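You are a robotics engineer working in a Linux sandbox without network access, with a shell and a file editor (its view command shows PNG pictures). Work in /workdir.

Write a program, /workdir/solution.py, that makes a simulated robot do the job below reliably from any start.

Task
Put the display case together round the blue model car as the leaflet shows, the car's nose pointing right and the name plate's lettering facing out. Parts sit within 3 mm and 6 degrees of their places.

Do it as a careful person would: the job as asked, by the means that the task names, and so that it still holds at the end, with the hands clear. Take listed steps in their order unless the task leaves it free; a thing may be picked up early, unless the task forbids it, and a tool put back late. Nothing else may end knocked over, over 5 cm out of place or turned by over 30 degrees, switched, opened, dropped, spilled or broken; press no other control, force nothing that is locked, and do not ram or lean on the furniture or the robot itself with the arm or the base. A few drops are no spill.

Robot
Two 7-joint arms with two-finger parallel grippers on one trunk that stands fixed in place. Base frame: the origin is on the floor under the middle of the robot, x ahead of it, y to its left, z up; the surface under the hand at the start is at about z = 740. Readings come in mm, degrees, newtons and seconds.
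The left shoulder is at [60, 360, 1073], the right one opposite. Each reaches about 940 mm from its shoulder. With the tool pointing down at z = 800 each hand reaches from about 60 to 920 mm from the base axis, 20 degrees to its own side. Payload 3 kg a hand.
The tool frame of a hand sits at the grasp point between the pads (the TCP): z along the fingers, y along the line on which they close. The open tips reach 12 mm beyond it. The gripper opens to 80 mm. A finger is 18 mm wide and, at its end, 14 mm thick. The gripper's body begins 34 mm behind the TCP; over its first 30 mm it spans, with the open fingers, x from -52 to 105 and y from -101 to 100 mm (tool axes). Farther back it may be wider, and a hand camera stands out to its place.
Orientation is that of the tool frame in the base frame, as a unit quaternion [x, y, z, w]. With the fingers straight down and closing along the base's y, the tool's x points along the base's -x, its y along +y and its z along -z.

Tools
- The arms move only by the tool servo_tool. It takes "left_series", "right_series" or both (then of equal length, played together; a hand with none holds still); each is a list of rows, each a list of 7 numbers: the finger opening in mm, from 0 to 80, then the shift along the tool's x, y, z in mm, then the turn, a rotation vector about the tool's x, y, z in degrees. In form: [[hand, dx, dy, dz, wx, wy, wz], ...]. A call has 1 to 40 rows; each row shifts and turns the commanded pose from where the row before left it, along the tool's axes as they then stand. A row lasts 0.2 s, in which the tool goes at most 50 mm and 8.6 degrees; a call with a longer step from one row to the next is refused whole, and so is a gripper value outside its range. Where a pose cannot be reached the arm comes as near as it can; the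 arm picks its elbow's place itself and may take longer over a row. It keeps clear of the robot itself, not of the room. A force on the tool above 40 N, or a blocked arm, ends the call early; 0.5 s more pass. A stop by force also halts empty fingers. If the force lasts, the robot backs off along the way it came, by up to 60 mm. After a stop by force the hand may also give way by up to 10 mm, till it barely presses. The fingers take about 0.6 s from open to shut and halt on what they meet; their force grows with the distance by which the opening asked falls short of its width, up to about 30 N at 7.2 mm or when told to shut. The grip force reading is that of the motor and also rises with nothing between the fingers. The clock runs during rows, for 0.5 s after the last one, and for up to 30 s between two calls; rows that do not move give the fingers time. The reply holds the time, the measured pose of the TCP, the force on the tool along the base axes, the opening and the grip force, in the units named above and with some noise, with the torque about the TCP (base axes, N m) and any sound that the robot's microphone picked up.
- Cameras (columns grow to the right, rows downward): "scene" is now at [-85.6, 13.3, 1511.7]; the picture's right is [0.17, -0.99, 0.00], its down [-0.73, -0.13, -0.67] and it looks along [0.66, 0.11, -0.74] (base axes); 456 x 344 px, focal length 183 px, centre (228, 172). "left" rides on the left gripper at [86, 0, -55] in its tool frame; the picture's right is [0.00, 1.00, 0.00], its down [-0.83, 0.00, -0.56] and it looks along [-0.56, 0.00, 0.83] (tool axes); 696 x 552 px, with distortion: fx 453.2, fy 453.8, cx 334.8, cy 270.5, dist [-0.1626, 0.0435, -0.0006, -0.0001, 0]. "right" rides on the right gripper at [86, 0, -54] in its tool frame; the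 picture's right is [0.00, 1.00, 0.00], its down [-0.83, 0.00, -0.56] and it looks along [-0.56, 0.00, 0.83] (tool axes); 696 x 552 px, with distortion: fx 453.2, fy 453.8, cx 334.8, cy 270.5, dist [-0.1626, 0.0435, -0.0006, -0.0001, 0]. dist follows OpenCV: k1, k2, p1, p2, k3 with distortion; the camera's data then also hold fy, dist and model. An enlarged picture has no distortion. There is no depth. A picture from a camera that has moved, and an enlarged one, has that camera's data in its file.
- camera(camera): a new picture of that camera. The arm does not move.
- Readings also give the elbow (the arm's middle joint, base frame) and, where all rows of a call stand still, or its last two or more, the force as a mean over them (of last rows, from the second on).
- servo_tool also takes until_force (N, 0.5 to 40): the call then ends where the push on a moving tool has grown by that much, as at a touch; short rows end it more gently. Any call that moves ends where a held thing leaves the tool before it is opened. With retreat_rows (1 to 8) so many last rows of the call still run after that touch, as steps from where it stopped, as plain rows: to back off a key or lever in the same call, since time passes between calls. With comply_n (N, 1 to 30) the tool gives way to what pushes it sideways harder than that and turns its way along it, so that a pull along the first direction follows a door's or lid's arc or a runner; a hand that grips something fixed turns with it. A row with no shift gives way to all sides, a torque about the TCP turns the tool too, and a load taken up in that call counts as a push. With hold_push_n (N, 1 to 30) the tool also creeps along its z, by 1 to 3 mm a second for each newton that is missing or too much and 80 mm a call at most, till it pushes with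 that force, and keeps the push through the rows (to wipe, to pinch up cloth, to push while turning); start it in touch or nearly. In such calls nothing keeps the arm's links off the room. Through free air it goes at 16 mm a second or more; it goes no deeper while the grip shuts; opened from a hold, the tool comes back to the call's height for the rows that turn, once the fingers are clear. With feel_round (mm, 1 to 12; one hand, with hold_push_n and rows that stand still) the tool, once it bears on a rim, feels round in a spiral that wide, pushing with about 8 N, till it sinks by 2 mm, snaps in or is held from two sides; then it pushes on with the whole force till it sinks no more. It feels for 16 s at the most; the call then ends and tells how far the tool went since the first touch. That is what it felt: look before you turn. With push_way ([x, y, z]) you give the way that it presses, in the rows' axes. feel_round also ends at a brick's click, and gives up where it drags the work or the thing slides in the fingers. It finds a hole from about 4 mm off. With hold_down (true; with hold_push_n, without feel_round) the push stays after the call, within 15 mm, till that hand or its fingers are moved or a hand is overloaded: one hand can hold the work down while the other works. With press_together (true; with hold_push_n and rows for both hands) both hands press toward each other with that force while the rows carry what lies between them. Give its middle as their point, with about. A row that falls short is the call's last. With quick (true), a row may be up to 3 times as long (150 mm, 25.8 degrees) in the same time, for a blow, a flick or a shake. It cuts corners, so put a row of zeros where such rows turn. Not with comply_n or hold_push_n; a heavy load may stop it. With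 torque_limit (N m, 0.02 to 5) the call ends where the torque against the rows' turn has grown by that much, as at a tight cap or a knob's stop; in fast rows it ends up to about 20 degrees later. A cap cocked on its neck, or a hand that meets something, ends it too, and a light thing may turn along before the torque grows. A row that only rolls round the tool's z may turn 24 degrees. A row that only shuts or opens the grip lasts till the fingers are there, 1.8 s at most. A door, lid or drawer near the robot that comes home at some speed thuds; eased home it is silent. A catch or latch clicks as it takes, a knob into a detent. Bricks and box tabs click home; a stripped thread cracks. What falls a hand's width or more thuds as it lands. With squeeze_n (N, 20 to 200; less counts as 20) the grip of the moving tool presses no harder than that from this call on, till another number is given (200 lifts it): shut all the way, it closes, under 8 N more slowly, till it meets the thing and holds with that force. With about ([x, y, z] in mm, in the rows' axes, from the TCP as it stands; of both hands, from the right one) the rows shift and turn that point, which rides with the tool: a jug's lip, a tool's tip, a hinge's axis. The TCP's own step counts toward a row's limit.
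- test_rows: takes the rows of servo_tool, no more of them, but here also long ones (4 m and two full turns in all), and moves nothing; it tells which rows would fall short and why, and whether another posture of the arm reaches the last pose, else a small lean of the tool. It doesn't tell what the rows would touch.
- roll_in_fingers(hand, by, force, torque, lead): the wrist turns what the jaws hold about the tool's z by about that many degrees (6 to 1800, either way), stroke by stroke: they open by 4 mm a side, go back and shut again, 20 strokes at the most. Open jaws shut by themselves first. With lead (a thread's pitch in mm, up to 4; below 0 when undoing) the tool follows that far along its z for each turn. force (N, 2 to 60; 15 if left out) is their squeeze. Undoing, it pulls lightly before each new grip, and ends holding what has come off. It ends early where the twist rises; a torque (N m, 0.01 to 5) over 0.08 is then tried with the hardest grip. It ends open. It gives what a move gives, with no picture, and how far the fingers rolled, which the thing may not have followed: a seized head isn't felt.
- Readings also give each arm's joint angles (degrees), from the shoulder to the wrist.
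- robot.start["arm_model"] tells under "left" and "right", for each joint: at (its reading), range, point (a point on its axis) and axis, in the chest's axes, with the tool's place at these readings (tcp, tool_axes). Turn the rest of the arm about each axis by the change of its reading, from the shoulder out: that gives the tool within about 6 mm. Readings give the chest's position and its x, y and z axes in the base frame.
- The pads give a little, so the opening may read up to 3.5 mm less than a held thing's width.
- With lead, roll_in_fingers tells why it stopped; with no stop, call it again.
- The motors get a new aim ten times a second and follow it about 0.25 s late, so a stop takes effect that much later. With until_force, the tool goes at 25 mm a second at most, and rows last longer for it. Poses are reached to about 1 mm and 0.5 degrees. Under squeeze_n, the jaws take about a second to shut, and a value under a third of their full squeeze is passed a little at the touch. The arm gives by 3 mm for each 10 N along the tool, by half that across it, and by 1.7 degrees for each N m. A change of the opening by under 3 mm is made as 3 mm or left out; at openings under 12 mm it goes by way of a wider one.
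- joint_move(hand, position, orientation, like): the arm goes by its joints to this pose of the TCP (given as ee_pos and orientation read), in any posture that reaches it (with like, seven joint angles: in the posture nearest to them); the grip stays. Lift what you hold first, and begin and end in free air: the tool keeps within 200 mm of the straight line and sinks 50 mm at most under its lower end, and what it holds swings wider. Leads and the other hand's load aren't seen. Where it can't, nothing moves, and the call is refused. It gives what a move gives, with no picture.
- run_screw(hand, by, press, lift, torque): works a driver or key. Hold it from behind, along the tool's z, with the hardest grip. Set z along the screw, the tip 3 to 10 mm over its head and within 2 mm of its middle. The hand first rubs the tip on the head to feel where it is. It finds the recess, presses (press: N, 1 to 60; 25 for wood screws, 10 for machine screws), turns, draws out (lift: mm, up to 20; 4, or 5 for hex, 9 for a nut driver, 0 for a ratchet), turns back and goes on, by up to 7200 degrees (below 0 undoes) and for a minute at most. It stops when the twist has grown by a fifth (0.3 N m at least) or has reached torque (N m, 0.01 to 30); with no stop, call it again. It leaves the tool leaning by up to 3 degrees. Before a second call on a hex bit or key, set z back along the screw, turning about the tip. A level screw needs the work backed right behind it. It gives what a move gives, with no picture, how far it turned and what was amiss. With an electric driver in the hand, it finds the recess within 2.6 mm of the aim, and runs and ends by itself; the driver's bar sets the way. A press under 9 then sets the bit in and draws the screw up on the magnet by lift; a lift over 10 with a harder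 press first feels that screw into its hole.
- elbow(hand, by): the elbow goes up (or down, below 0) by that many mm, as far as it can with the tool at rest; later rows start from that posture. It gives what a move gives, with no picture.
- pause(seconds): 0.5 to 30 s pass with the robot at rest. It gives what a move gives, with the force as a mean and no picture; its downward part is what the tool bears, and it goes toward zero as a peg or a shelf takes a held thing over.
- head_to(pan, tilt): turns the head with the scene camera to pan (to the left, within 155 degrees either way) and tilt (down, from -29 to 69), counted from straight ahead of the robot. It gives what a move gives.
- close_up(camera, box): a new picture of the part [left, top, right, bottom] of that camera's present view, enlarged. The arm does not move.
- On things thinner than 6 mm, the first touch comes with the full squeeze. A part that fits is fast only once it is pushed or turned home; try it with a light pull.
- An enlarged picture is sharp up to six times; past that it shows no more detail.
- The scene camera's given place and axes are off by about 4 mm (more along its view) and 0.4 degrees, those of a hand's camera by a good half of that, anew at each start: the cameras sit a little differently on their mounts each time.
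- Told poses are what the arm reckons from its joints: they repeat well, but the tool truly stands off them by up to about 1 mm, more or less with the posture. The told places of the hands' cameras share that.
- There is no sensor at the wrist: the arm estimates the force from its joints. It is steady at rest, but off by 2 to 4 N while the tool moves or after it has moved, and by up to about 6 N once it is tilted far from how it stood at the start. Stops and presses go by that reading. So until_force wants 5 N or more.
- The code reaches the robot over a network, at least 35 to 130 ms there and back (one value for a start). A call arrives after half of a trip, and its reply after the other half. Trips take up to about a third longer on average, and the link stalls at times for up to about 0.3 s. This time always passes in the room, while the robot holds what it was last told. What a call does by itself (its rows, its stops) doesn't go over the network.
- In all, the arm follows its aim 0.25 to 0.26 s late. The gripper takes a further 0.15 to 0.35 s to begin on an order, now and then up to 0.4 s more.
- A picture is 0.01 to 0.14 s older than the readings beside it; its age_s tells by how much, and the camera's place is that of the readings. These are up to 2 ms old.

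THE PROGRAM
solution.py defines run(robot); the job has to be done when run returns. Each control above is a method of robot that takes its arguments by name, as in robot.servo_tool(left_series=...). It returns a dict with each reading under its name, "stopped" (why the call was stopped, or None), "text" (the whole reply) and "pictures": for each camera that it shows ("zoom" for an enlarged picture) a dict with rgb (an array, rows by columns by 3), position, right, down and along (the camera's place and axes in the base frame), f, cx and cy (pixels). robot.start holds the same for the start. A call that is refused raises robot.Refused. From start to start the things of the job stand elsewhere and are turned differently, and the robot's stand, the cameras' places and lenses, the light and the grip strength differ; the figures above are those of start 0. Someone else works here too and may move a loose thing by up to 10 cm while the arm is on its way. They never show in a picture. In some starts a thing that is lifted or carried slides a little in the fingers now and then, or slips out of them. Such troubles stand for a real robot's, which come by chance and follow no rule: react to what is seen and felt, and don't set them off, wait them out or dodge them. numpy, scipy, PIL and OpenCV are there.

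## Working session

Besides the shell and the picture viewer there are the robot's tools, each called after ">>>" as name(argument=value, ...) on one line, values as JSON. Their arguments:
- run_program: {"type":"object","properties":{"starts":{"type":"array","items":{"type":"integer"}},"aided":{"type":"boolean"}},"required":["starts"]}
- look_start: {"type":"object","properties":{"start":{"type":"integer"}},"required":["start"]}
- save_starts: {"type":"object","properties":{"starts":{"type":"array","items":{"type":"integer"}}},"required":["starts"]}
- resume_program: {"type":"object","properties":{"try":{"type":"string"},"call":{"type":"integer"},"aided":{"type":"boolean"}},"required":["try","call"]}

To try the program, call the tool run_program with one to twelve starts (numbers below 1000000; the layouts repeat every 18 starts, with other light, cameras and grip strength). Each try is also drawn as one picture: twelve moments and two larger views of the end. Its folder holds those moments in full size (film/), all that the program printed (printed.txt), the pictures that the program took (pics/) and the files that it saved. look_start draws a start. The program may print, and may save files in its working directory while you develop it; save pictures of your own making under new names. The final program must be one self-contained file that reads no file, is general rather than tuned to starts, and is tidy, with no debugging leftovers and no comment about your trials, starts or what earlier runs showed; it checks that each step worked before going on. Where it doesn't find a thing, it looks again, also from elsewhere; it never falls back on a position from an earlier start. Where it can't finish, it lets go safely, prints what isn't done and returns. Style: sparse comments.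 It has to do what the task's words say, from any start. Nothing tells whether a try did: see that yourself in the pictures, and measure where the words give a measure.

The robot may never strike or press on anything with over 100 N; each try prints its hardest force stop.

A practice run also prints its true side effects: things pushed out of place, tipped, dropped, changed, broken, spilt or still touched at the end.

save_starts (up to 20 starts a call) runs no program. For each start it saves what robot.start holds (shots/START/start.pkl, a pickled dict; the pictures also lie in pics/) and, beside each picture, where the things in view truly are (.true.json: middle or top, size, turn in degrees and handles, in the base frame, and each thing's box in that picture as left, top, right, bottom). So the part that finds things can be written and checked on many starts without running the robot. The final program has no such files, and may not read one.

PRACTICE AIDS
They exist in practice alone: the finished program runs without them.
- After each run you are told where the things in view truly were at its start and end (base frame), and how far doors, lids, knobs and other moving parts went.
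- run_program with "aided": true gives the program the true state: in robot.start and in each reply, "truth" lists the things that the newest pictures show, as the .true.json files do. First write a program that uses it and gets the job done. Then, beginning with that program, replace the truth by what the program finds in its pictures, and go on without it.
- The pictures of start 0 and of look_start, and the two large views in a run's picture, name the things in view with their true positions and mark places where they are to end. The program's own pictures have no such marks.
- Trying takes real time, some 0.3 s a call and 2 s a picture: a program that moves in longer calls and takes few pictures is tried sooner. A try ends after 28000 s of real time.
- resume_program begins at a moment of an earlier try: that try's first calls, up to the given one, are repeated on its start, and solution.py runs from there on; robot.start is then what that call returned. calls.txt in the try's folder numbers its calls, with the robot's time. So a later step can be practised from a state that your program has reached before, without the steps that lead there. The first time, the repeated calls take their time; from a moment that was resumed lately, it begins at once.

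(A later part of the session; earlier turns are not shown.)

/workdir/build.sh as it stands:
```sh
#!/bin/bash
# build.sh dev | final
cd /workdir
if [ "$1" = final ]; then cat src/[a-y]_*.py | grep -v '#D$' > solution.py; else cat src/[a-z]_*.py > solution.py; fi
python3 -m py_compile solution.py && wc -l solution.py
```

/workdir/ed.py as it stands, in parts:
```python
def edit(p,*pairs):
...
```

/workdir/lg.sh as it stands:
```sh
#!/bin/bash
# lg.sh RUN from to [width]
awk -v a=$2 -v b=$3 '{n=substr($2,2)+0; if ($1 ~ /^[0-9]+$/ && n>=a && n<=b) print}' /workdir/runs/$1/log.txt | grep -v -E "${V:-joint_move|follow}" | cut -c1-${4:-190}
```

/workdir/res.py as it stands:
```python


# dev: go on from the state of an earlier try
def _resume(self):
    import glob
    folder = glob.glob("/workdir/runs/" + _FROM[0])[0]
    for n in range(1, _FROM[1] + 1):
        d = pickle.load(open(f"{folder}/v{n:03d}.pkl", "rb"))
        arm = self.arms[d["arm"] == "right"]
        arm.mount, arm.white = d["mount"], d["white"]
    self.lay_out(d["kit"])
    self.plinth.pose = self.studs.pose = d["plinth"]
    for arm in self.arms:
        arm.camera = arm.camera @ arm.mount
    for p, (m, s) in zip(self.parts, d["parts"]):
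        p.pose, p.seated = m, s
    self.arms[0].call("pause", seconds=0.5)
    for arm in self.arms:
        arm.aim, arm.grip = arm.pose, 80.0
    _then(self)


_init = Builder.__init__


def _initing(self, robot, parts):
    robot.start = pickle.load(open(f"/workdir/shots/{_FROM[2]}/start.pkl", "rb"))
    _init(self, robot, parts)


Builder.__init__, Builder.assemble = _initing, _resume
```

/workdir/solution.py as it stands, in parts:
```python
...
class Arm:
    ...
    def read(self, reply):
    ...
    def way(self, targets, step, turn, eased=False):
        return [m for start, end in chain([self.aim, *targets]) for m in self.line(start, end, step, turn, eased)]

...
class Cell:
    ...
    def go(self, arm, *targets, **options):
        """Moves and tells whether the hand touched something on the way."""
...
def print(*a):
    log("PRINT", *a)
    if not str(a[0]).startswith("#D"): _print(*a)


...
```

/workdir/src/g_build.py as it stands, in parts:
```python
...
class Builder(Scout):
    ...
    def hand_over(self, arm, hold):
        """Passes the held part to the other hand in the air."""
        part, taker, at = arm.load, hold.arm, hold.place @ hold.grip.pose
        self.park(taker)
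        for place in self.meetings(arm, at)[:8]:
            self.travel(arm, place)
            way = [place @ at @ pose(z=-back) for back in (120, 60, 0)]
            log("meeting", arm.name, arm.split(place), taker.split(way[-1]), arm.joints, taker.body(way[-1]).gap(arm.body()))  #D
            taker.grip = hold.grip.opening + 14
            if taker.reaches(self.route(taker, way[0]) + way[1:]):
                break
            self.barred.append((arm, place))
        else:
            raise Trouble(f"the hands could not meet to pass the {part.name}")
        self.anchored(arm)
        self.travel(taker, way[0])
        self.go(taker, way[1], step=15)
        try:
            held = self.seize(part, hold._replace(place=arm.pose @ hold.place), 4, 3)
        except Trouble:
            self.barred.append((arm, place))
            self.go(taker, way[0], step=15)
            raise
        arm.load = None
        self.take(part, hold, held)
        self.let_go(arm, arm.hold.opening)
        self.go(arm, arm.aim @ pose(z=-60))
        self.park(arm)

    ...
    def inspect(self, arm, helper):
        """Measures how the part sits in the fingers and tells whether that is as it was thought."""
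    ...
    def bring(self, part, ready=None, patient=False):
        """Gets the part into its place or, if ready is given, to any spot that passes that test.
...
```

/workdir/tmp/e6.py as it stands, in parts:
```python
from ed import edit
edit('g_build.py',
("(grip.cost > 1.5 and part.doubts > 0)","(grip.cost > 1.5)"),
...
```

```bash
cd /workdir; cat > e1.py <<'E'
from ed import edit
edit('g_build.py',
('''            self.go(taker, way[0], step=15)
            raise
        arm.load = None
''','''            self.go(taker, way[0], step=15)
            if arm.load:
                part.misses += 2
                self.inspect(arm, taker)
            raise
        arm.load, part.misses = None, 0
'''))
E
python e1.py; awk '$2>=390 && $2<=410' runs/056_start89/calls.txt; cat > tmp/then.py <<'E'
_FROM = ("056_start89", 80, 17)
def _then(self):
    while left := [part for part in self.parts[:7] if part.shaken or not part.seated]:
        twins = [part for part in left if part.shape is left[0].shape]
        for patient, part in itertools.product((True, False), twins):
            self.bring(part, patient=patient)
E
./build.sh dev; cat res.py tmp/then.py >> solution.py; V="hover" ./lg.sh 056_start89 79 80 160
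```

```text
302 391.2 s servo_tool
303 391.3 s camera
304 392.9 s test_rows
305 398.1 s servo_tool
306 398.2 s camera
307 404.4 s test_rows
308 408.0 s servo_tool
309 408.1 s camera
310 408.3 s test_rows
2106 solution.py
 398 #79 anchor right 304 0.81 [-0.65 0.29 -0.44 -0.07 -0.11 0.23] [0.19 0.1 0.27]
 398 #79 recognise long pane ([0.65 0.7 0.67 0.67 0.64] 0.97 0.54 0.00) [ 26.1 -204.89 -1.95 88.82 18.28 18.31]
 398 #79 FOUND long pane [ 26. -205. -2.] tilt 90
 398 #79 plan long pane right 0.20 6.00 [ 495.92 -127.1 783.26 0.17 0.02 0. 23.39] [-95. 0. 13. 90. 0. -0.]
 408 #80 anchor right 702 0.71 [ 0.02 0.39 -0.45 -0.01 -0.02 0.23] [0.12 0.15 0.23]
```

>>> resume_program(try="056_start89", call=309)

```text
start 89: the program ran to its end; ended at 523 s after 84 calls; force stops 0; side effects: none; picture: runs/057_start89/film.png
truly, at the start (base frame, mm): slotted corner post middle [715.0, 205.0, 793.0], turned -90.0 degrees; slotted corner post middle [715.0, 155.0, 793.0], turned -90.0 degrees; slotted corner post middle [715.0, 105.0, 793.0], turned -90.0 degrees; slotted corner post middle [715.0, 55.0, 793.0], turned -90.0 degrees; blue model car middle [616.0, -243.0, 774.0], turned -155.0 degrees; long clear pane middle [590.0, -60.0, 784.0], turned 0.0 degrees; long clear pane middle [590.0, -100.0, 784.0], turned 0.0 degrees; short clear pane middle [702.0, 300.0, 784.0], turned 0.0 degrees; short clear pane middle [702.0, 260.0, 784.0], turned 0.0 degrees; clear case lid middle [640.0, 453.0, 766.0], turned -151.0 degrees; name plate middle [540.0, 283.0, 759.0], turned 0.0 degrees; case plinth middle [557.0, 115.0, 765.0], turned -90.0 degrees; display case project board middle [610.0, 105.0, 754.0], turned -90.0 degrees
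truly, at the end (base frame, mm): slotted corner post middle [513.0, 225.0, 797.0], turned 0.0 degrees; slotted corner post middle [513.0, 4.0, 797.0], turned -90.0 degrees; slotted corner post middle [621.0, 5.0, 797.0], turned 0.0 degrees; blue model car middle [567.0, 114.0, 796.0], turned -90.0 degrees; long clear pane middle [621.0, 114.0, 806.0], turned -90.0 degrees; long clear pane middle [514.0, 114.0, 806.0], turned 90.0 degrees; short clear pane middle [702.0, 300.0, 784.0], turned 0.0 degrees; clear case lid middle [640.0, 453.0, 766.0], turned -150.0 degrees; name plate middle [497.0, 316.0, 759.0], turned -120.0 degrees
the long pane is not where it was
Not done: short pane, short pane, lid, name plate
```

```bash
cd /workdir; ls -d runs/05[5-9]* | tr '\n' ' '; echo; V="hover|anchor|follow|joint_move" ./lg.sh 057_start89 0 60 170 | head -30; grep -n -A8 "except Trouble:" src/g_build.py | sed -n 1,40p
```

```text
runs/055_start74 runs/056_start38 runs/056_start74 runs/056_start84 runs/056_start85 runs/056_start86 runs/056_start87 runs/056_start88 runs/056_start89 runs/056_start90 runs/056_start91 runs/056_start92 runs/056_start93 runs/057_start89 
 409 #0 plan long pane right 0.20 6.00 [ 495.92 -127.1 783.26 0.17 0.02 0. 23.39] [-95. 0. 13. 90. 0. -0.]
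 429 #4 pick long pane right 80 [0.68] [ 0.53 0.28 0.05 0.03 -0.13 0.15]
 431 #5 pick long pane right 126 [0.66 0.82] [ 0.36 0.3 0.09 -0. 0.01 -0.06]
 437 #5 grip 67.30 [-0.03 -0.28 5.96 0.32 0.24 0.13]
 447 #5 meeting right [482.81 -10.27 951.09 45.76 15.65 0. 171.65] [397.19 10.27 993.51 -45.76 15.65 0. 8.35] [ 22.3 10.6 6.4 129.4 64.7 53.1 -190.3] 25.09
 453 #7 pick long pane left 68 [0.15] [ 0.5 -1.05 0.67 -0.63 -0.88 -0.26]
 455 #10 inspect long pane 211 [0.51 0.68 0.7 ] [-1.1 -1.94 2.58 0.33 10.01 -0.07] [0.55 0.04 0.31] SLID
 455 #10 PRINT the long pane is not where it was
 463 #10 meeting right [564.12 -17.67 956.98 45.59 15.68 0. 171.58] [475.88 17.67 987.61 -45.59 15.68 0. -1.69] [ 22.8 19.9 0.5 114.7 59.7 59.4 -187.1] 33.66
 468 #12 pick long pane left 92 [0.69] [-0.11 -2.92 0.61 -4.95 0.91 0.44]
 470 #13 pick long pane left 161 [0.67 0.7 ] [-0.11 -0.56 -0.12 -0.17 -0.05 0.13]
 474 #13 grip 3.40 [-0.16 0.26 -0.3 -1.05 -0.01 -0.42]
 496 #17 inspect long pane 210 [0.6 0.74 0.86 0.88] [ 1.14 -0.7 -2.49 0.12 -0.8 0.06] [0.23 0.29 0.84] SLID
 500 #21 inspect long pane 184 [0.54 0.71 0.81 0.9 ] [ 0.5 -0.04 -0.16 0.07 -0.06 -0.04] [0.14 0.12 0.47] 
 505 #25 entered long pane 56.93 [0.63 0.73 0.88 0.96] [-1.03 0.1 1.07 -0.09 0.21 0.04] 0.11
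 511 #25 down True 0.48 [ 0.12 0.52 0.48 -0.1 -0.04 0.09] [-1.5 0.4 1. ]
 516 #26 check 48 0.88 [ 0.39 -0. -0.61 -0.13 0.14 -0.07] 0.73
 523 #26 PRINT Not done: short pane, short pane, lid, name plate
 523 #26 END elbow -358.90 cpu 13.84
196:        except Trouble:
197-            self.barred += [(arm, part.pose @ grip.pose)] * (grip.cost > 1.5)
198-            part.doubts += 1
199-            part.lose()
200-            raise
201-        part.tried.append(hold.place)
202-        part.before, part.doubts = pictures, int(part.shape in RACKED and not racked)
203-        in_case = self.misfit(part) < 8
204-        self.lift(arm, 30 + part.entry * in_case, in_case)
--
249:        except Trouble:
250-            self.barred.append((arm, place))
251-            self.go(taker, way[0], step=15)
252-            if arm.load:
253-                part.misses += 2
254-                self.inspect(arm, taker)
255-            raise
256-        arm.load, part.misses = None, 0
257-        self.take(part, hold, held)
```

```bash
cd /workdir; ./build.sh dev; python -c "import ast;ast.parse(open('solution.py').read())"; grep -c "_FROM" solution.py
```

```text
2106 solution.py
0
```

>>> run_program(starts=[94,95,96,97,98,99,100,101,102,103,104,105])

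```text
start 94: the program ran to its end; ended at 653 s after 488 calls; force stops 0; side effects: none; picture: runs/058_start94/film.png
truly, at the start (base frame, mm): slotted corner post middle [765.0, 55.0, 793.0], turned -90.0 degrees; slotted corner post middle [765.0, 5.0, 793.0], turned -90.0 degrees; slotted corner post middle [765.0, -45.0, 793.0], turned -90.0 degrees; slotted corner post middle [765.0, -95.0, 793.0], turned -90.0 degrees; blue model car middle [648.0, -384.0, 769.0], turned -86.0 degrees; long clear pane middle [640.0, -210.0, 784.0], turned 0.0 degrees; long clear pane middle [640.0, -250.0, 784.0], turned 0.0 degrees; short clear pane middle [752.0, 150.0, 784.0], turned 0.0 degrees; short clear pane middle [752.0, 110.0, 784.0], turned 0.0 degrees; clear case lid middle [572.0, 316.0, 764.0], turned 165.0 degrees; name plate middle [553.0, 143.0, 759.0], turned -19.0 degrees; case plinth middle [607.0, -35.0, 765.0], turned -90.0 degrees; display case project board middle [660.0, -45.0, 754.0], turned -90.0 degrees
truly, at the end (base frame, mm): slotted corner post middle [672.0, 75.0, 797.0], turned 0.0 degrees; slotted corner post middle [564.0, 75.0, 797.0], turned 180.0 degrees; slotted corner post middle [563.0, -145.0, 797.0], turned -90.0 degrees; slotted corner post middle [671.0, -145.0, 797.0], turned 180.0 degrees; blue model car middle [618.0, -36.0, 796.0], turned -90.0 degrees; long clear pane middle [672.0, -35.0, 806.0], turned 90.0 degrees; long clear pane middle [564.0, -35.0, 806.0], turned 90.0 degrees; short clear pane middle [618.0, 75.0, 806.0], turned 0.0 degrees; short clear pane middle [618.0, -145.0, 806.0], turned 0.0 degrees; clear case lid middle [618.0, -35.0, 849.0], turned 90.0 degrees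; name plate middle [540.0, -35.0, 781.0], turned -90.0 degrees
the car is not where it was
The display case is complete.

start 95: the program ran to its end; ended at 616 s after 489 calls; force stops 0; side effects: none; picture: runs/058_start95/film.png
truly, at the start (base frame, mm): slotted corner post middle [815.0, 205.0, 793.0], turned -90.0 degrees; slotted corner post middle [815.0, 155.0, 793.0], turned -90.0 degrees; slotted corner post middle [815.0, 105.0, 793.0], turned -90.0 degrees; slotted corner post middle [815.0, 55.0, 793.0], turned -90.0 degrees; blue model car middle [724.0, -248.0, 769.0], turned 126.0 degrees; long clear pane middle [690.0, -60.0, 784.0], turned 0.0 degrees; long clear pane middle [690.0, -100.0, 784.0], turned 0.0 degrees; short clear pane middle [802.0, 300.0, 784.0], turned 0.0 degrees; short clear pane middle [802.0, 260.0, 784.0], turned 0.0 degrees; clear case lid middle [641.0, 467.0, 766.0], turned 103.0 degrees; name plate middle [640.0, 283.0, 759.0], turned 0.0 degrees; case plinth middle [657.0, 115.0, 765.0], turned -90.0 degrees; display case project board middle [710.0, 105.0, 754.0], turned -90.0 degrees
truly, at the end (base frame, mm): slotted corner post middle [721.0, 225.0, 797.0], turned -89.0 degrees; slotted corner post middle [613.0, 225.0, 797.0], turned -90.0 degrees; slotted corner post middle [613.0, 5.0, 797.0], turned -90.0 degrees; slotted corner post middle [721.0, 5.0, 797.0], turned -90.0 degrees; blue model car middle [668.0, 115.0, 796.0], turned -90.0 degrees; long clear pane middle [721.0, 115.0, 806.0], turned -90.0 degrees; long clear pane middle [613.0, 115.0, 806.0], turned 90.0 degrees; short clear pane middle [667.0, 225.0, 806.0], turned 0.0 degrees; short clear pane middle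 [667.0, 6.0, 806.0], turned 0.0 degrees; clear case lid middle [668.0, 115.0, 849.0], turned 90.0 degrees; name plate middle [589.0, 115.0, 781.0], turned -90.0 degrees
The display case is complete.

start 96: the program ran to its end; ended at 721 s after 523 calls; force stops 0; side effects: none; picture: runs/058_start96/film.png
truly, at the start (base frame, mm): slotted corner post middle [665.0, 105.0, 793.0], turned -90.0 degrees; slotted corner post middle [665.0, 55.0, 793.0], turned -90.0 degrees; slotted corner post middle [665.0, 5.0, 793.0], turned -90.0 degrees; slotted corner post middle [665.0, -45.0, 793.0], turned -90.0 degrees; blue model car middle [540.0, -285.0, 774.0], turned 0.0 degrees; long clear pane middle [540.0, -160.0, 784.0], turned 0.0 degrees; long clear pane middle [540.0, -200.0, 784.0], turned 0.0 degrees; short clear pane middle [652.0, 200.0, 784.0], turned 0.0 degrees; short clear pane middle [652.0, 160.0, 784.0], turned 0.0 degrees; clear case lid middle [627.0, 343.0, 765.0], turned 13.0 degrees; name plate middle [472.0, 202.0, 759.0], turned 178.0 degrees; case plinth middle [507.0, 15.0, 765.0], turned -90.0 degrees; display case project board middle [560.0, 5.0, 754.0], turned -90.0 degrees; display case leaflet middle [857.0, -35.0, 873.0], turned -88.0 degrees
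truly, at the end (base frame, mm): slotted corner post middle [571.0, 125.0, 797.0], turned 0.0 degrees; slotted corner post middle [463.0, 125.0, 797.0], turned 0.0 degrees; slotted corner post middle [463.0, -95.0, 797.0], turned -90.0 degrees; slotted corner post middle [571.0, -95.0, 797.0], turned -180.0 degrees; blue model car middle [517.0, 15.0, 796.0], turned -90.0 degrees; long clear pane middle [571.0, 15.0, 806.0], turned 90.0 degrees; long clear pane middle [463.0, 16.0, 806.0], turned 90.0 degrees; short clear pane middle [517.0, 125.0, 806.0], turned 0.0 degrees; short clear pane middle [517.0, -95.0, 806.0], turned 0.0 degrees; clear case lid middle [518.0, 15.0, 849.0], turned 90.0 degrees; name plate middle [439.0, 15.0, 781.0], turned -90.0 degrees
the car is not where it was
the lid slipped from the fingers
The display case is complete.

start 97: the program ran to its end; ended at 700 s after 517 calls; force stops 0; side effects: none; picture: runs/058_start97/film.png
truly, at the start (base frame, mm): slotted corner post middle [615.0, 205.0, 793.0], turned -90.0 degrees; slotted corner post middle [615.0, 155.0, 793.0], turned -90.0 degrees; slotted corner post middle [615.0, 105.0, 793.0], turned -90.0 degrees; slotted corner post middle [615.0, 55.0, 793.0], turned -90.0 degrees; blue model car middle [471.0, -256.0, 769.0], turned 47.0 degrees; long clear pane middle [490.0, -60.0, 784.0], turned 0.0 degrees; long clear pane middle [490.0, -100.0, 784.0], turned 0.0 degrees; short clear pane middle [602.0, 300.0, 784.0], turned 0.0 degrees; short clear pane middle [602.0, 260.0, 784.0], turned 0.0 degrees; clear case lid middle [486.0, 481.0, 765.0], turned 144.0 degrees; name plate middle [440.0, 283.0, 759.0], turned 0.0 degrees; case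 plinth middle [457.0, 115.0, 765.0], turned -90.0 degrees; display case project board middle [510.0, 105.0, 754.0], turned -90.0 degrees; display case leaflet middle [826.0, 168.0, 873.0], turned -101.0 degrees
truly, at the end (base frame, mm): slotted corner post middle [521.0, 225.0, 797.0], turned 0.0 degrees; slotted corner post middle [413.0, 225.0, 797.0], turned 0.0 degrees; slotted corner post middle [413.0, 5.0, 797.0], turned -90.0 degrees; slotted corner post middle [521.0, 5.0, 797.0], turned -90.0 degrees; blue model car middle [467.0, 115.0, 796.0], turned -90.0 degrees; long clear pane middle [521.0, 115.0, 806.0], turned 90.0 degrees; long clear pane middle [413.0, 115.0, 806.0], turned 90.0 degrees; short clear pane middle [467.0, 225.0, 806.0], turned 0.0 degrees; short clear pane middle [468.0, 5.0, 806.0], turned 0.0 degrees; clear case lid middle [468.0, 115.0, 849.0], turned 90.0 degrees; name plate middle [389.0, 115.0, 781.0], turned -90.0 degrees; folded blue t-shirt middle [610.0, 803.0, 771.0], turned -89.0 degrees
The display case is complete.

start 98: the program ran to its end; ended at 715 s after 541 calls; force stops 0; side effects: none; picture: runs/058_start98/film.png
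truly, at the start (base frame, mm): slotted corner post middle [715.0, 105.0, 793.0], turned -90.0 degrees; slotted corner post middle [715.0, 55.0, 793.0], turned -90.0 degrees; slotted corner post middle [715.0, 5.0, 793.0], turned -90.0 degrees; slotted corner post middle [715.0, -45.0, 793.0], turned -90.0 degrees; blue model car middle [566.0, -357.0, 769.0], turned -97.0 degrees; long clear pane middle [590.0, -160.0, 784.0], turned 0.0 degrees; long clear pane middle [590.0, -200.0, 784.0], turned 0.0 degrees; short clear pane middle [702.0, 200.0, 784.0], turned 0.0 degrees; short clear pane middle [702.0, 160.0, 784.0], turned 0.0 degrees; clear case lid middle [501.0, 311.0, 766.0], turned 173.0 degrees; name plate middle [540.0, 183.0, 759.0], turned 0.0 degrees; case plinth middle [557.0, 15.0, 765.0], turned -90.0 degrees; display case project board middle [610.0, 5.0, 754.0], turned -90.0 degrees; display case leaflet middle [911.0, 70.0, 873.0], turned -94.0 degrees
truly, at the end (base frame, mm): slotted corner post middle [621.0, 125.0, 797.0], turned 0.0 degrees; slotted corner post middle [513.0, 125.0, 797.0], turned 0.0 degrees; slotted corner post middle [513.0, -95.0, 797.0], turned -90.0 degrees; slotted corner post middle [621.0, -95.0, 797.0], turned 180.0 degrees; blue model car middle [568.0, 15.0, 796.0], turned -90.0 degrees; long clear pane middle [621.0, 15.0, 806.0], turned 90.0 degrees; long clear pane middle [513.0, 15.0, 806.0], turned 90.0 degrees; short clear pane middle [567.0, 125.0, 806.0], turned 0.0 degrees; short clear pane middle [568.0, -94.0, 806.0], turned 180.0 degrees; clear case lid middle [567.0, 15.0, 849.0], turned 90.0 degrees; name plate middle [489.0, 15.0, 781.0], turned -90.0 degrees
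the short pane slipped from the fingers
The display case is complete.

start 99: the program ran to its end; ended at 620 s after 467 calls; force stops 0; side effects: none; picture: runs/058_start99/film.png
truly, at the start (base frame, mm): slotted corner post middle [615.0, 105.0, 793.0], turned -90.0 degrees; slotted corner post middle [615.0, 55.0, 793.0], turned -90.0 degrees; slotted corner post middle [615.0, 5.0, 793.0], turned -90.0 degrees; slotted corner post middle [615.0, -45.0, 793.0], turned -90.0 degrees; blue model car middle [462.0, -364.0, 769.0], turned 114.0 degrees; long clear pane middle [490.0, -160.0, 784.0], turned 0.0 degrees; long clear pane middle [490.0, -200.0, 784.0], turned 0.0 degrees; short clear pane middle [602.0, 200.0, 784.0], turned 0.0 degrees; short clear pane middle [602.0, 160.0, 784.0], turned 0.0 degrees; clear case lid middle [460.0, 349.0, 764.0], turned 5.0 degrees; name plate middle [393.0, 193.0, 759.0], turned -142.0 degrees; display case leaflet middle [816.0, 142.0, 873.0], turned -83.0 degrees; case plinth middle [457.0, 15.0, 765.0], turned -90.0 degrees; display case project board middle [510.0, 5.0, 754.0], turned -90.0 degrees
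truly, at the end (base frame, mm): slotted corner post middle [521.0, 125.0, 797.0], turned 0.0 degrees; slotted corner post middle [413.0, 125.0, 797.0], turned 0.0 degrees; slotted corner post middle [413.0, -95.0, 797.0], turned -90.0 degrees; slotted corner post middle [521.0, -95.0, 797.0], turned -180.0 degrees; blue model car middle [467.0, 15.0, 796.0], turned -90.0 degrees; long clear pane middle [521.0, 15.0, 806.0], turned 90.0 degrees; long clear pane middle [413.0, 15.0, 806.0], turned 90.0 degrees; short clear pane middle [468.0, 125.0, 806.0], turned 0.0 degrees; short clear pane middle [468.0, -95.0, 806.0], turned 0.0 degrees; clear case lid middle [468.0, 15.0, 849.0], turned 90.0 degrees; name plate middle [389.0, 15.0, 781.0], turned -89.0 degrees; folded blue t-shirt middle [610.0, 703.0, 771.0], turned -89.0 degrees; folded blue t-shirt middle [613.0, 707.0, 750.0], turned -91.0 degrees
The display case is complete.

start 100: the program ran to its end; ended at 657 s after 507 calls; force stops 0; side effects: none; picture: runs/058_start100/film.png
truly, at the start (base frame, mm): slotted corner post middle [765.0, 155.0, 793.0], turned -90.0 degrees; slotted corner post middle [765.0, 105.0, 793.0], turned -90.0 degrees; slotted corner post middle [765.0, 55.0, 793.0], turned -90.0 degrees; slotted corner post middle [765.0, 5.0, 793.0], turned -90.0 degrees; blue model car middle [641.0, -235.0, 774.0], turned 0.0 degrees; long clear pane middle [640.0, -110.0, 784.0], turned 0.0 degrees; long clear pane middle [640.0, -150.0, 784.0], turned 0.0 degrees; short clear pane middle [752.0, 250.0, 784.0], turned 0.0 degrees; short clear pane middle [752.0, 210.0, 784.0], turned 0.0 degrees; clear case lid middle [677.0, 390.0, 766.0], turned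 -6.0 degrees; name plate middle [609.0, 273.0, 759.0], turned -25.0 degrees; case plinth middle [607.0, 65.0, 765.0], turned -90.0 degrees; display case project board middle [660.0, 55.0, 754.0], turned -90.0 degrees
truly, at the end (base frame, mm): slotted corner post middle [671.0, 175.0, 797.0], turned 0.0 degrees; slotted corner post middle [563.0, 175.0, 797.0], turned 0.0 degrees; slotted corner post middle [563.0, -45.0, 797.0], turned -90.0 degrees; slotted corner post middle [671.0, -45.0, 797.0], turned 0.0 degrees; blue model car middle [616.0, 66.0, 796.0], turned -90.0 degrees; long clear pane middle [671.0, 66.0, 806.0], turned 90.0 degrees; long clear pane middle [564.0, 66.0, 806.0], turned 90.0 degrees; short clear pane middle [618.0, 175.0, 806.0], turned 0.0 degrees; short clear pane middle [618.0, -45.0, 806.0], turned 0.0 degrees; clear case lid middle [618.0, 65.0, 849.0], turned -90.0 degrees; name plate middle [539.0, 65.0, 781.0], turned -90.0 degrees
The display case is complete.

start 101: the program ran to its end; ended at 563 s after 451 calls; force stops 0; side effects: none; picture: runs/058_start101/film.png
truly, at the start (base frame, mm): slotted corner post middle [715.0, 205.0, 793.0], turned -90.0 degrees; slotted corner post middle [715.0, 155.0, 793.0], turned -90.0 degrees; slotted corner post middle [715.0, 105.0, 793.0], turned -90.0 degrees; slotted corner post middle [715.0, 55.0, 793.0], turned -90.0 degrees; blue model car middle [586.0, -253.0, 774.0], turned 156.0 degrees; long clear pane middle [590.0, -60.0, 784.0], turned 0.0 degrees; long clear pane middle [590.0, -100.0, 784.0], turned 0.0 degrees; short clear pane middle [702.0, 300.0, 784.0], turned 0.0 degrees; short clear pane middle [702.0, 260.0, 784.0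], turned 0.0 degrees; clear case lid middle [587.0, 452.0, 766.0], turned -129.0 degrees; name plate middle [567.0, 279.0, 759.0], turned 167.0 degrees; case plinth middle [557.0, 115.0, 765.0], turned -90.0 degrees; display case project board middle [610.0, 105.0, 754.0], turned -90.0 degrees; display case leaflet middle [920.0, 54.0, 873.0], turned -89.0 degrees
truly, at the end (base frame, mm): slotted corner post middle [621.0, 225.0, 797.0], turned 0.0 degrees; slotted corner post middle [513.0, 225.0, 797.0], turned -1.0 degrees; slotted corner post middle [513.0, 5.0, 797.0], turned -90.0 degrees; slotted corner post middle [621.0, 5.0, 797.0], turned 0.0 degrees; blue model car middle [568.0, 115.0, 796.0], turned -90.0 degrees; long clear pane middle [621.0, 115.0, 806.0], turned -90.0 degrees; long clear pane middle [513.0, 115.0, 806.0], turned 90.0 degrees; short clear pane middle [567.0, 224.0, 806.0], turned 0.0 degrees; short clear pane middle [567.0, 5.0, 806.0], turned 0.0 degrees; clear case lid middle [567.0, 115.0, 849.0], turned -90.0 degrees; name plate middle [489.0, 115.0, 781.0], turned -90.0 degrees
the car is not where it was
The display case is complete.

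start 102: the program ran to its end; ended at 584 s after 433 calls; force stops 0; side effects: none; picture: runs/058_start102/film.png
truly, at the start (base frame, mm): slotted corner post middle [715.0, 105.0, 793.0], turned -90.0 degrees; slotted corner post middle [715.0, 55.0, 793.0], turned -90.0 degrees; slotted corner post middle [715.0, 5.0, 793.0], turned -90.0 degrees; slotted corner post middle [715.0, -45.0, 793.0], turned -90.0 degrees; blue model car middle [529.0, -310.0, 774.0], turned -146.0 degrees; long clear pane middle [590.0, -160.0, 784.0], turned 0.0 degrees; long clear pane middle [590.0, -200.0, 784.0], turned 0.0 degrees; short clear pane middle [702.0, 200.0, 784.0], turned 0.0 degrees; short clear pane middle [702.0, 160.0, 784.0], turned 0.0 degrees; clear case lid middle [616.0, 379.0, 765.0], turned 9.0 degrees; name plate middle [465.0, 238.0, 759.0], turned -176.0 degrees; case plinth middle [557.0, 15.0, 765.0], turned -90.0 degrees; display case project board middle [610.0, 5.0, 754.0], turned -90.0 degrees
truly, at the end (base frame, mm): slotted corner post middle [621.0, 125.0, 797.0], turned 0.0 degrees; slotted corner post middle [513.0, 125.0, 797.0], turned 0.0 degrees; slotted corner post middle [513.0, -95.0, 797.0], turned -90.0 degrees; slotted corner post middle [621.0, -95.0, 797.0], turned -180.0 degrees; blue model car middle [568.0, 15.0, 796.0], turned -90.0 degrees; long clear pane middle [621.0, 15.0, 806.0], turned 90.0 degrees; long clear pane middle [513.0, 14.0, 806.0], turned 90.0 degrees; short clear pane middle [567.0, 124.0, 806.0], turned 0.0 degrees; short clear pane middle [568.0, -95.0, 806.0], turned 0.0 degrees; clear case lid middle [568.0, 15.0, 849.0], turned 90.0 degrees; name plate middle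 [489.0, 15.0, 781.0], turned -90.0 degrees
The display case is complete.

start 103: the program ran to its end; ended at 556 s after 450 calls; force stops 0; side effects: none; picture: runs/058_start103/film.png
truly, at the start (base frame, mm): slotted corner post middle [765.0, 155.0, 793.0], turned -90.0 degrees; slotted corner post middle [765.0, 105.0, 793.0], turned -90.0 degrees; slotted corner post middle [765.0, 55.0, 793.0], turned -90.0 degrees; slotted corner post middle [765.0, 5.0, 793.0], turned -90.0 degrees; blue model car middle [620.0, -302.0, 770.0], turned -165.0 degrees; long clear pane middle [640.0, -110.0, 784.0], turned 0.0 degrees; long clear pane middle [640.0, -150.0, 784.0], turned 0.0 degrees; short clear pane middle [752.0, 250.0, 784.0], turned 0.0 degrees; short clear pane middle [752.0, 210.0, 784.0], turned 0.0 degrees; clear case lid middle [688.0, 402.0, 766.0], turned 2.0 degrees; name plate middle [519.0, 229.0, 759.0], turned 171.0 degrees; case plinth middle [607.0, 65.0, 765.0], turned -90.0 degrees; display case project board middle [660.0, 55.0, 754.0], turned -90.0 degrees
truly, at the end (base frame, mm): slotted corner post middle [671.0, 175.0, 797.0], turned 0.0 degrees; slotted corner post middle [563.0, 175.0, 797.0], turned 0.0 degrees; slotted corner post middle [563.0, -45.0, 797.0], turned -90.0 degrees; slotted corner post middle [671.0, -45.0, 797.0], turned 0.0 degrees; blue model car middle [617.0, 65.0, 796.0], turned -90.0 degrees; long clear pane middle [671.0, 65.0, 806.0], turned 90.0 degrees; long clear pane middle [563.0, 65.0, 806.0], turned 90.0 degrees; short clear pane middle [617.0, 175.0, 806.0], turned 0.0 degrees; short clear pane middle [617.0, -45.0, 806.0], turned 0.0 degrees; clear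 case lid middle [617.0, 65.0, 849.0], turned -90.0 degrees; name plate middle [539.0, 65.0, 781.0], turned -90.0 degrees
The display case is complete.

start 104: the program ran to its end; ended at 745 s after 573 calls; force stops 0; side effects: none; picture: runs/058_start104/film.png
truly, at the start (base frame, mm): slotted corner post middle [815.0, 205.0, 793.0], turned -90.0 degrees; slotted corner post middle [815.0, 155.0, 793.0], turned -90.0 degrees; slotted corner post middle [815.0, 105.0, 793.0], turned -90.0 degrees; slotted corner post middle [815.0, 55.0, 793.0], turned -90.0 degrees; blue model car middle [761.0, -249.0, 769.0], turned 67.0 degrees; long clear pane middle [690.0, -60.0, 784.0], turned 0.0 degrees; long clear pane middle [690.0, -100.0, 784.0], turned 0.0 degrees; short clear pane middle [802.0, 300.0, 784.0], turned 0.0 degrees; short clear pane middle [802.0, 260.0, 784.0], turned 0.0 degrees; clear case lid middle [695.0, 418.0, 766.0], turned 6.0 degrees; name plate middle [640.0, 283.0, 759.0], turned 0.0 degrees; case plinth middle [657.0, 115.0, 765.0], turned -90.0 degrees; display case project board middle [710.0, 105.0, 754.0], turned -90.0 degrees
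truly, at the end (base frame, mm): slotted corner post middle [721.0, 225.0, 797.0], turned -90.0 degrees; slotted corner post middle [613.0, 225.0, 797.0], turned -90.0 degrees; slotted corner post middle [613.0, 5.0, 797.0], turned -90.0 degrees; slotted corner post middle [721.0, 5.0, 797.0], turned -90.0 degrees; blue model car middle [667.0, 115.0, 796.0], turned -90.0 degrees; long clear pane middle [721.0, 115.0, 806.0], turned -90.0 degrees; long clear pane middle [613.0, 115.0, 806.0], turned 90.0 degrees; short clear pane middle [667.0, 225.0, 806.0], turned 0.0 degrees; short clear pane middle [667.0, 5.0, 806.0], turned 0.0 degrees; clear case lid middle [668.0, 115.0, 849.0], turned 90.0 degrees; name plate middle [589.0, 115.0, 781.0], turned -90.0 degrees
the name plate did not go home
the corner post slipped from the fingers
The display case is complete.

start 105: the program ran to its end; ended at 681 s after 545 calls; force stops 0; side effects: none; picture: runs/058_start105/film.png
truly, at the start (base frame, mm): slotted corner post middle [815.0, 155.0, 793.0], turned -90.0 degrees; slotted corner post middle [815.0, 105.0, 793.0], turned -90.0 degrees; slotted corner post middle [815.0, 55.0, 793.0], turned -90.0 degrees; slotted corner post middle [815.0, 5.0, 793.0], turned -90.0 degrees; blue model car middle [691.0, -235.0, 774.0], turned 0.0 degrees; long clear pane middle [690.0, -110.0, 784.0], turned 0.0 degrees; long clear pane middle [690.0, -150.0, 784.0], turned 0.0 degrees; short clear pane middle [802.0, 250.0, 784.0], turned 0.0 degrees; short clear pane middle [802.0, 210.0, 784.0], turned 0.0 degrees; clear case lid middle [639.0, 336.0, 766.0], turned 3.0 degrees; name plate middle [581.0, 231.0, 759.0], turned -6.0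 degrees; case plinth middle [657.0, 65.0, 765.0], turned -90.0 degrees; display case project board middle [710.0, 55.0, 754.0], turned -90.0 degrees
truly, at the end (base frame, mm): slotted corner post middle [721.0, 175.0, 797.0], turned -90.0 degrees; slotted corner post middle [613.0, 175.0, 797.0], turned -90.0 degrees; slotted corner post middle [613.0, -45.0, 797.0], turned -90.0 degrees; slotted corner post middle [721.0, -45.0, 797.0], turned -90.0 degrees; blue model car middle [668.0, 65.0, 796.0], turned -90.0 degrees; long clear pane middle [721.0, 65.0, 806.0], turned -90.0 degrees; long clear pane middle [613.0, 65.0, 806.0], turned 90.0 degrees; short clear pane middle [667.0, 175.0, 806.0], turned 0.0 degrees; short clear pane middle [667.0, -45.0, 806.0], turned 0.0 degrees; clear case lid middle [667.0, 65.0, 849.0], turned 90.0 degrees; name plate middle [589.0, 65.0, 781.0], turned -90.0 degrees
the name plate slipped from the fingers
the short pane slipped from the fingers
The display case is complete.
```

```bash
cd /workdir; cp -r src tmp/src_058; ./build.sh final; python -m py_compile solution.py && echo compiled; grep -nE "#D|log\(|keep\(|verdict|pickle|open\(|truth|__import__|time\.sleep|/workdir" solution.py; awk 'length>120' solution.py | wc -l; python -m pyflakes solution.py 2>&1 | head; sed -n 1,22p solution.py; echo ...; grep -n "^\s*#" solution.py | grep -v "# -----" | cut -c1-150; grep -niE "trial|start [0-9]|run [0-9]|earlier run" solution.py
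```

```text
2010 solution.py
compiled
609:        old, new = np.log(earlier.sample(self.lattice(1) + flow) + 12), np.log(self.rgb + 12)
611:        old, new = (np.minimum(image, np.log(255) + min(gain, 0)).astype(np.float32) for image in (old + gain, new))
720:    tint = np.clip((np.log(green / np.sqrt(red * blue)) - 0.15) / 0.15, -1, 1) * (green > red)
748:        red, _, blue = np.log(view.sample(view.pixels(points)[None])[0] / view.white + 8).T
765:    rgb = np.log(view.rgb / view.white + 8)
779:        image = np.log(view.rgb + 30)
951:            return np.log(view.sample(view.pixels(points)[None])[0, :, :2].mean(1) + 15)
0
python3.13: No module named pyflakes
"""Assembles the display case: posts, car, long panes, short panes, lid, name plate."""
import collections
import contextlib
import copy
import functools
import heapq
import itertools
import operator

import cv2
import numpy as np
from numpy.linalg import inv
from scipy.spatial.transform import Rotation

# Poses are 4 x 4 matrices in mm. The kit frame lies in the middle of the plinth's top face,
# x away from the name plate's side and z up.


def pose(x=0.0, y=0.0, z=0.0, yaw=0.0, pitch=0.0, roll=0.0):
    a = np.radians([yaw, pitch, roll])
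    (cy, cp, cr), (sy, sp, sr) = np.cos(a), np.sin(a)
    return np.array([[cy * cp, cy * sp * sr - sy * cr, cy * sp * cr + sy * sr, x],
...
15:# Poses are 4 x 4 matrices in mm. The kit frame lies in the middle of the plinth's top face,
16:# x away from the name plate's side and z up.
405:# A grip is the tool's pose in the part's frame. The part turns by skew about the tool's x as the
406:# fingers shut, and the tips feel up to sink deeper for the ground.
1135:        # With the wrist bent backwards the arm swings its elbow unforeseeably, so it goes step by step.
1377:            # The second time round, the earlier pictures are no longer trusted.
1403:        # Only from in front of the lettering does the camera see the studs under the name plate.
1550:            # One finger stands the leaning pane up about its lower edge.
1752:        # The flat pads keep a post from spinning about its length.
1845:            # An end that misses its slot turns the pane in the fingers or tilts the post, with no force to be felt.
1856:        # A post that is well inside its socket sinks home by itself.
```

```bash
cd /workdir; cat > tmp/unused.py <<'E'
import ast,re,collections
s=open('/workdir/solution.py').read(); t=ast.parse(s)
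loads=collections.Counter(n.id for n in ast.walk(t) if isinstance(n,ast.Name) and isinstance(n.ctx,ast.Load))
attrs=collections.Counter(n.attr for n in ast.walk(t) if isinstance(n,ast.Attribute) and isinstance(n.ctx,ast.Load))
for n in ast.walk(t):
    if isinstance(n,(ast.FunctionDef,ast.ClassDef)) and not n.name.startswith('__') and not loads[n.name] and not attrs[n.name] and n.name!='run': print('unused def',n.name)
    if isinstance(n,ast.Attribute) and isinstance(n.ctx,ast.Store) and not attrs[n.attr] and f'"{n.attr}"' not in s: print('unused attr',n.attr,n.lineno)
    if isinstance(n,ast.FunctionDef):
        used={m.id for m in ast.walk(n) if isinstance(m,ast.Name) and isinstance(m.ctx,ast.Load)}
        for m in ast.walk(n):
            if isinstance(m,ast.Name) and isinstance(m.ctx,ast.Store) and m.id not in used and m.id!='_': print('unused var',n.name,m.id,m.lineno)
        for a in n.args.args:
            if a.arg not in used and a.arg!='self': print('unused arg',n.name,a.arg)
for n in t.body:
    if isinstance(n,ast.Assign):
        for m in ast.walk(n):
            if isinstance(m,ast.Name) and isinstance(m.ctx,ast.Store) and not loads[m.id]: print('unused const',m.id)
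    if isinstance(n,(ast.Import,ast.ImportFrom)):
        for a in n.names:
            if not loads[a.asname or a.name]: print('unused import',a.name)
import builtins
defined={m.id for m in ast.walk(t) if isinstance(m,ast.Name) and isinstance(m.ctx,ast.Store)}|{n.name for n in ast.walk(t) if isinstance(n,(ast.FunctionDef,ast.ClassDef))}|{a.arg for a in ast.walk(t) if isinstance(a,ast.arg)}|{a.asname or a.name for a in ast.walk(t) if isinstance(a,ast.alias)}|{h.name for h in ast.walk(t) if isinstance(h,ast.ExceptHandler)}|set(dir(builtins))
print('undefined:',set(loads)-defined)
E
python tmp/unused.py; md5sum solution.py; cp solution.py tmp/final_a.py
```

```text
undefined: set()
89a60c8096b6aae51d7531c4fe9371ed  solution.py
```

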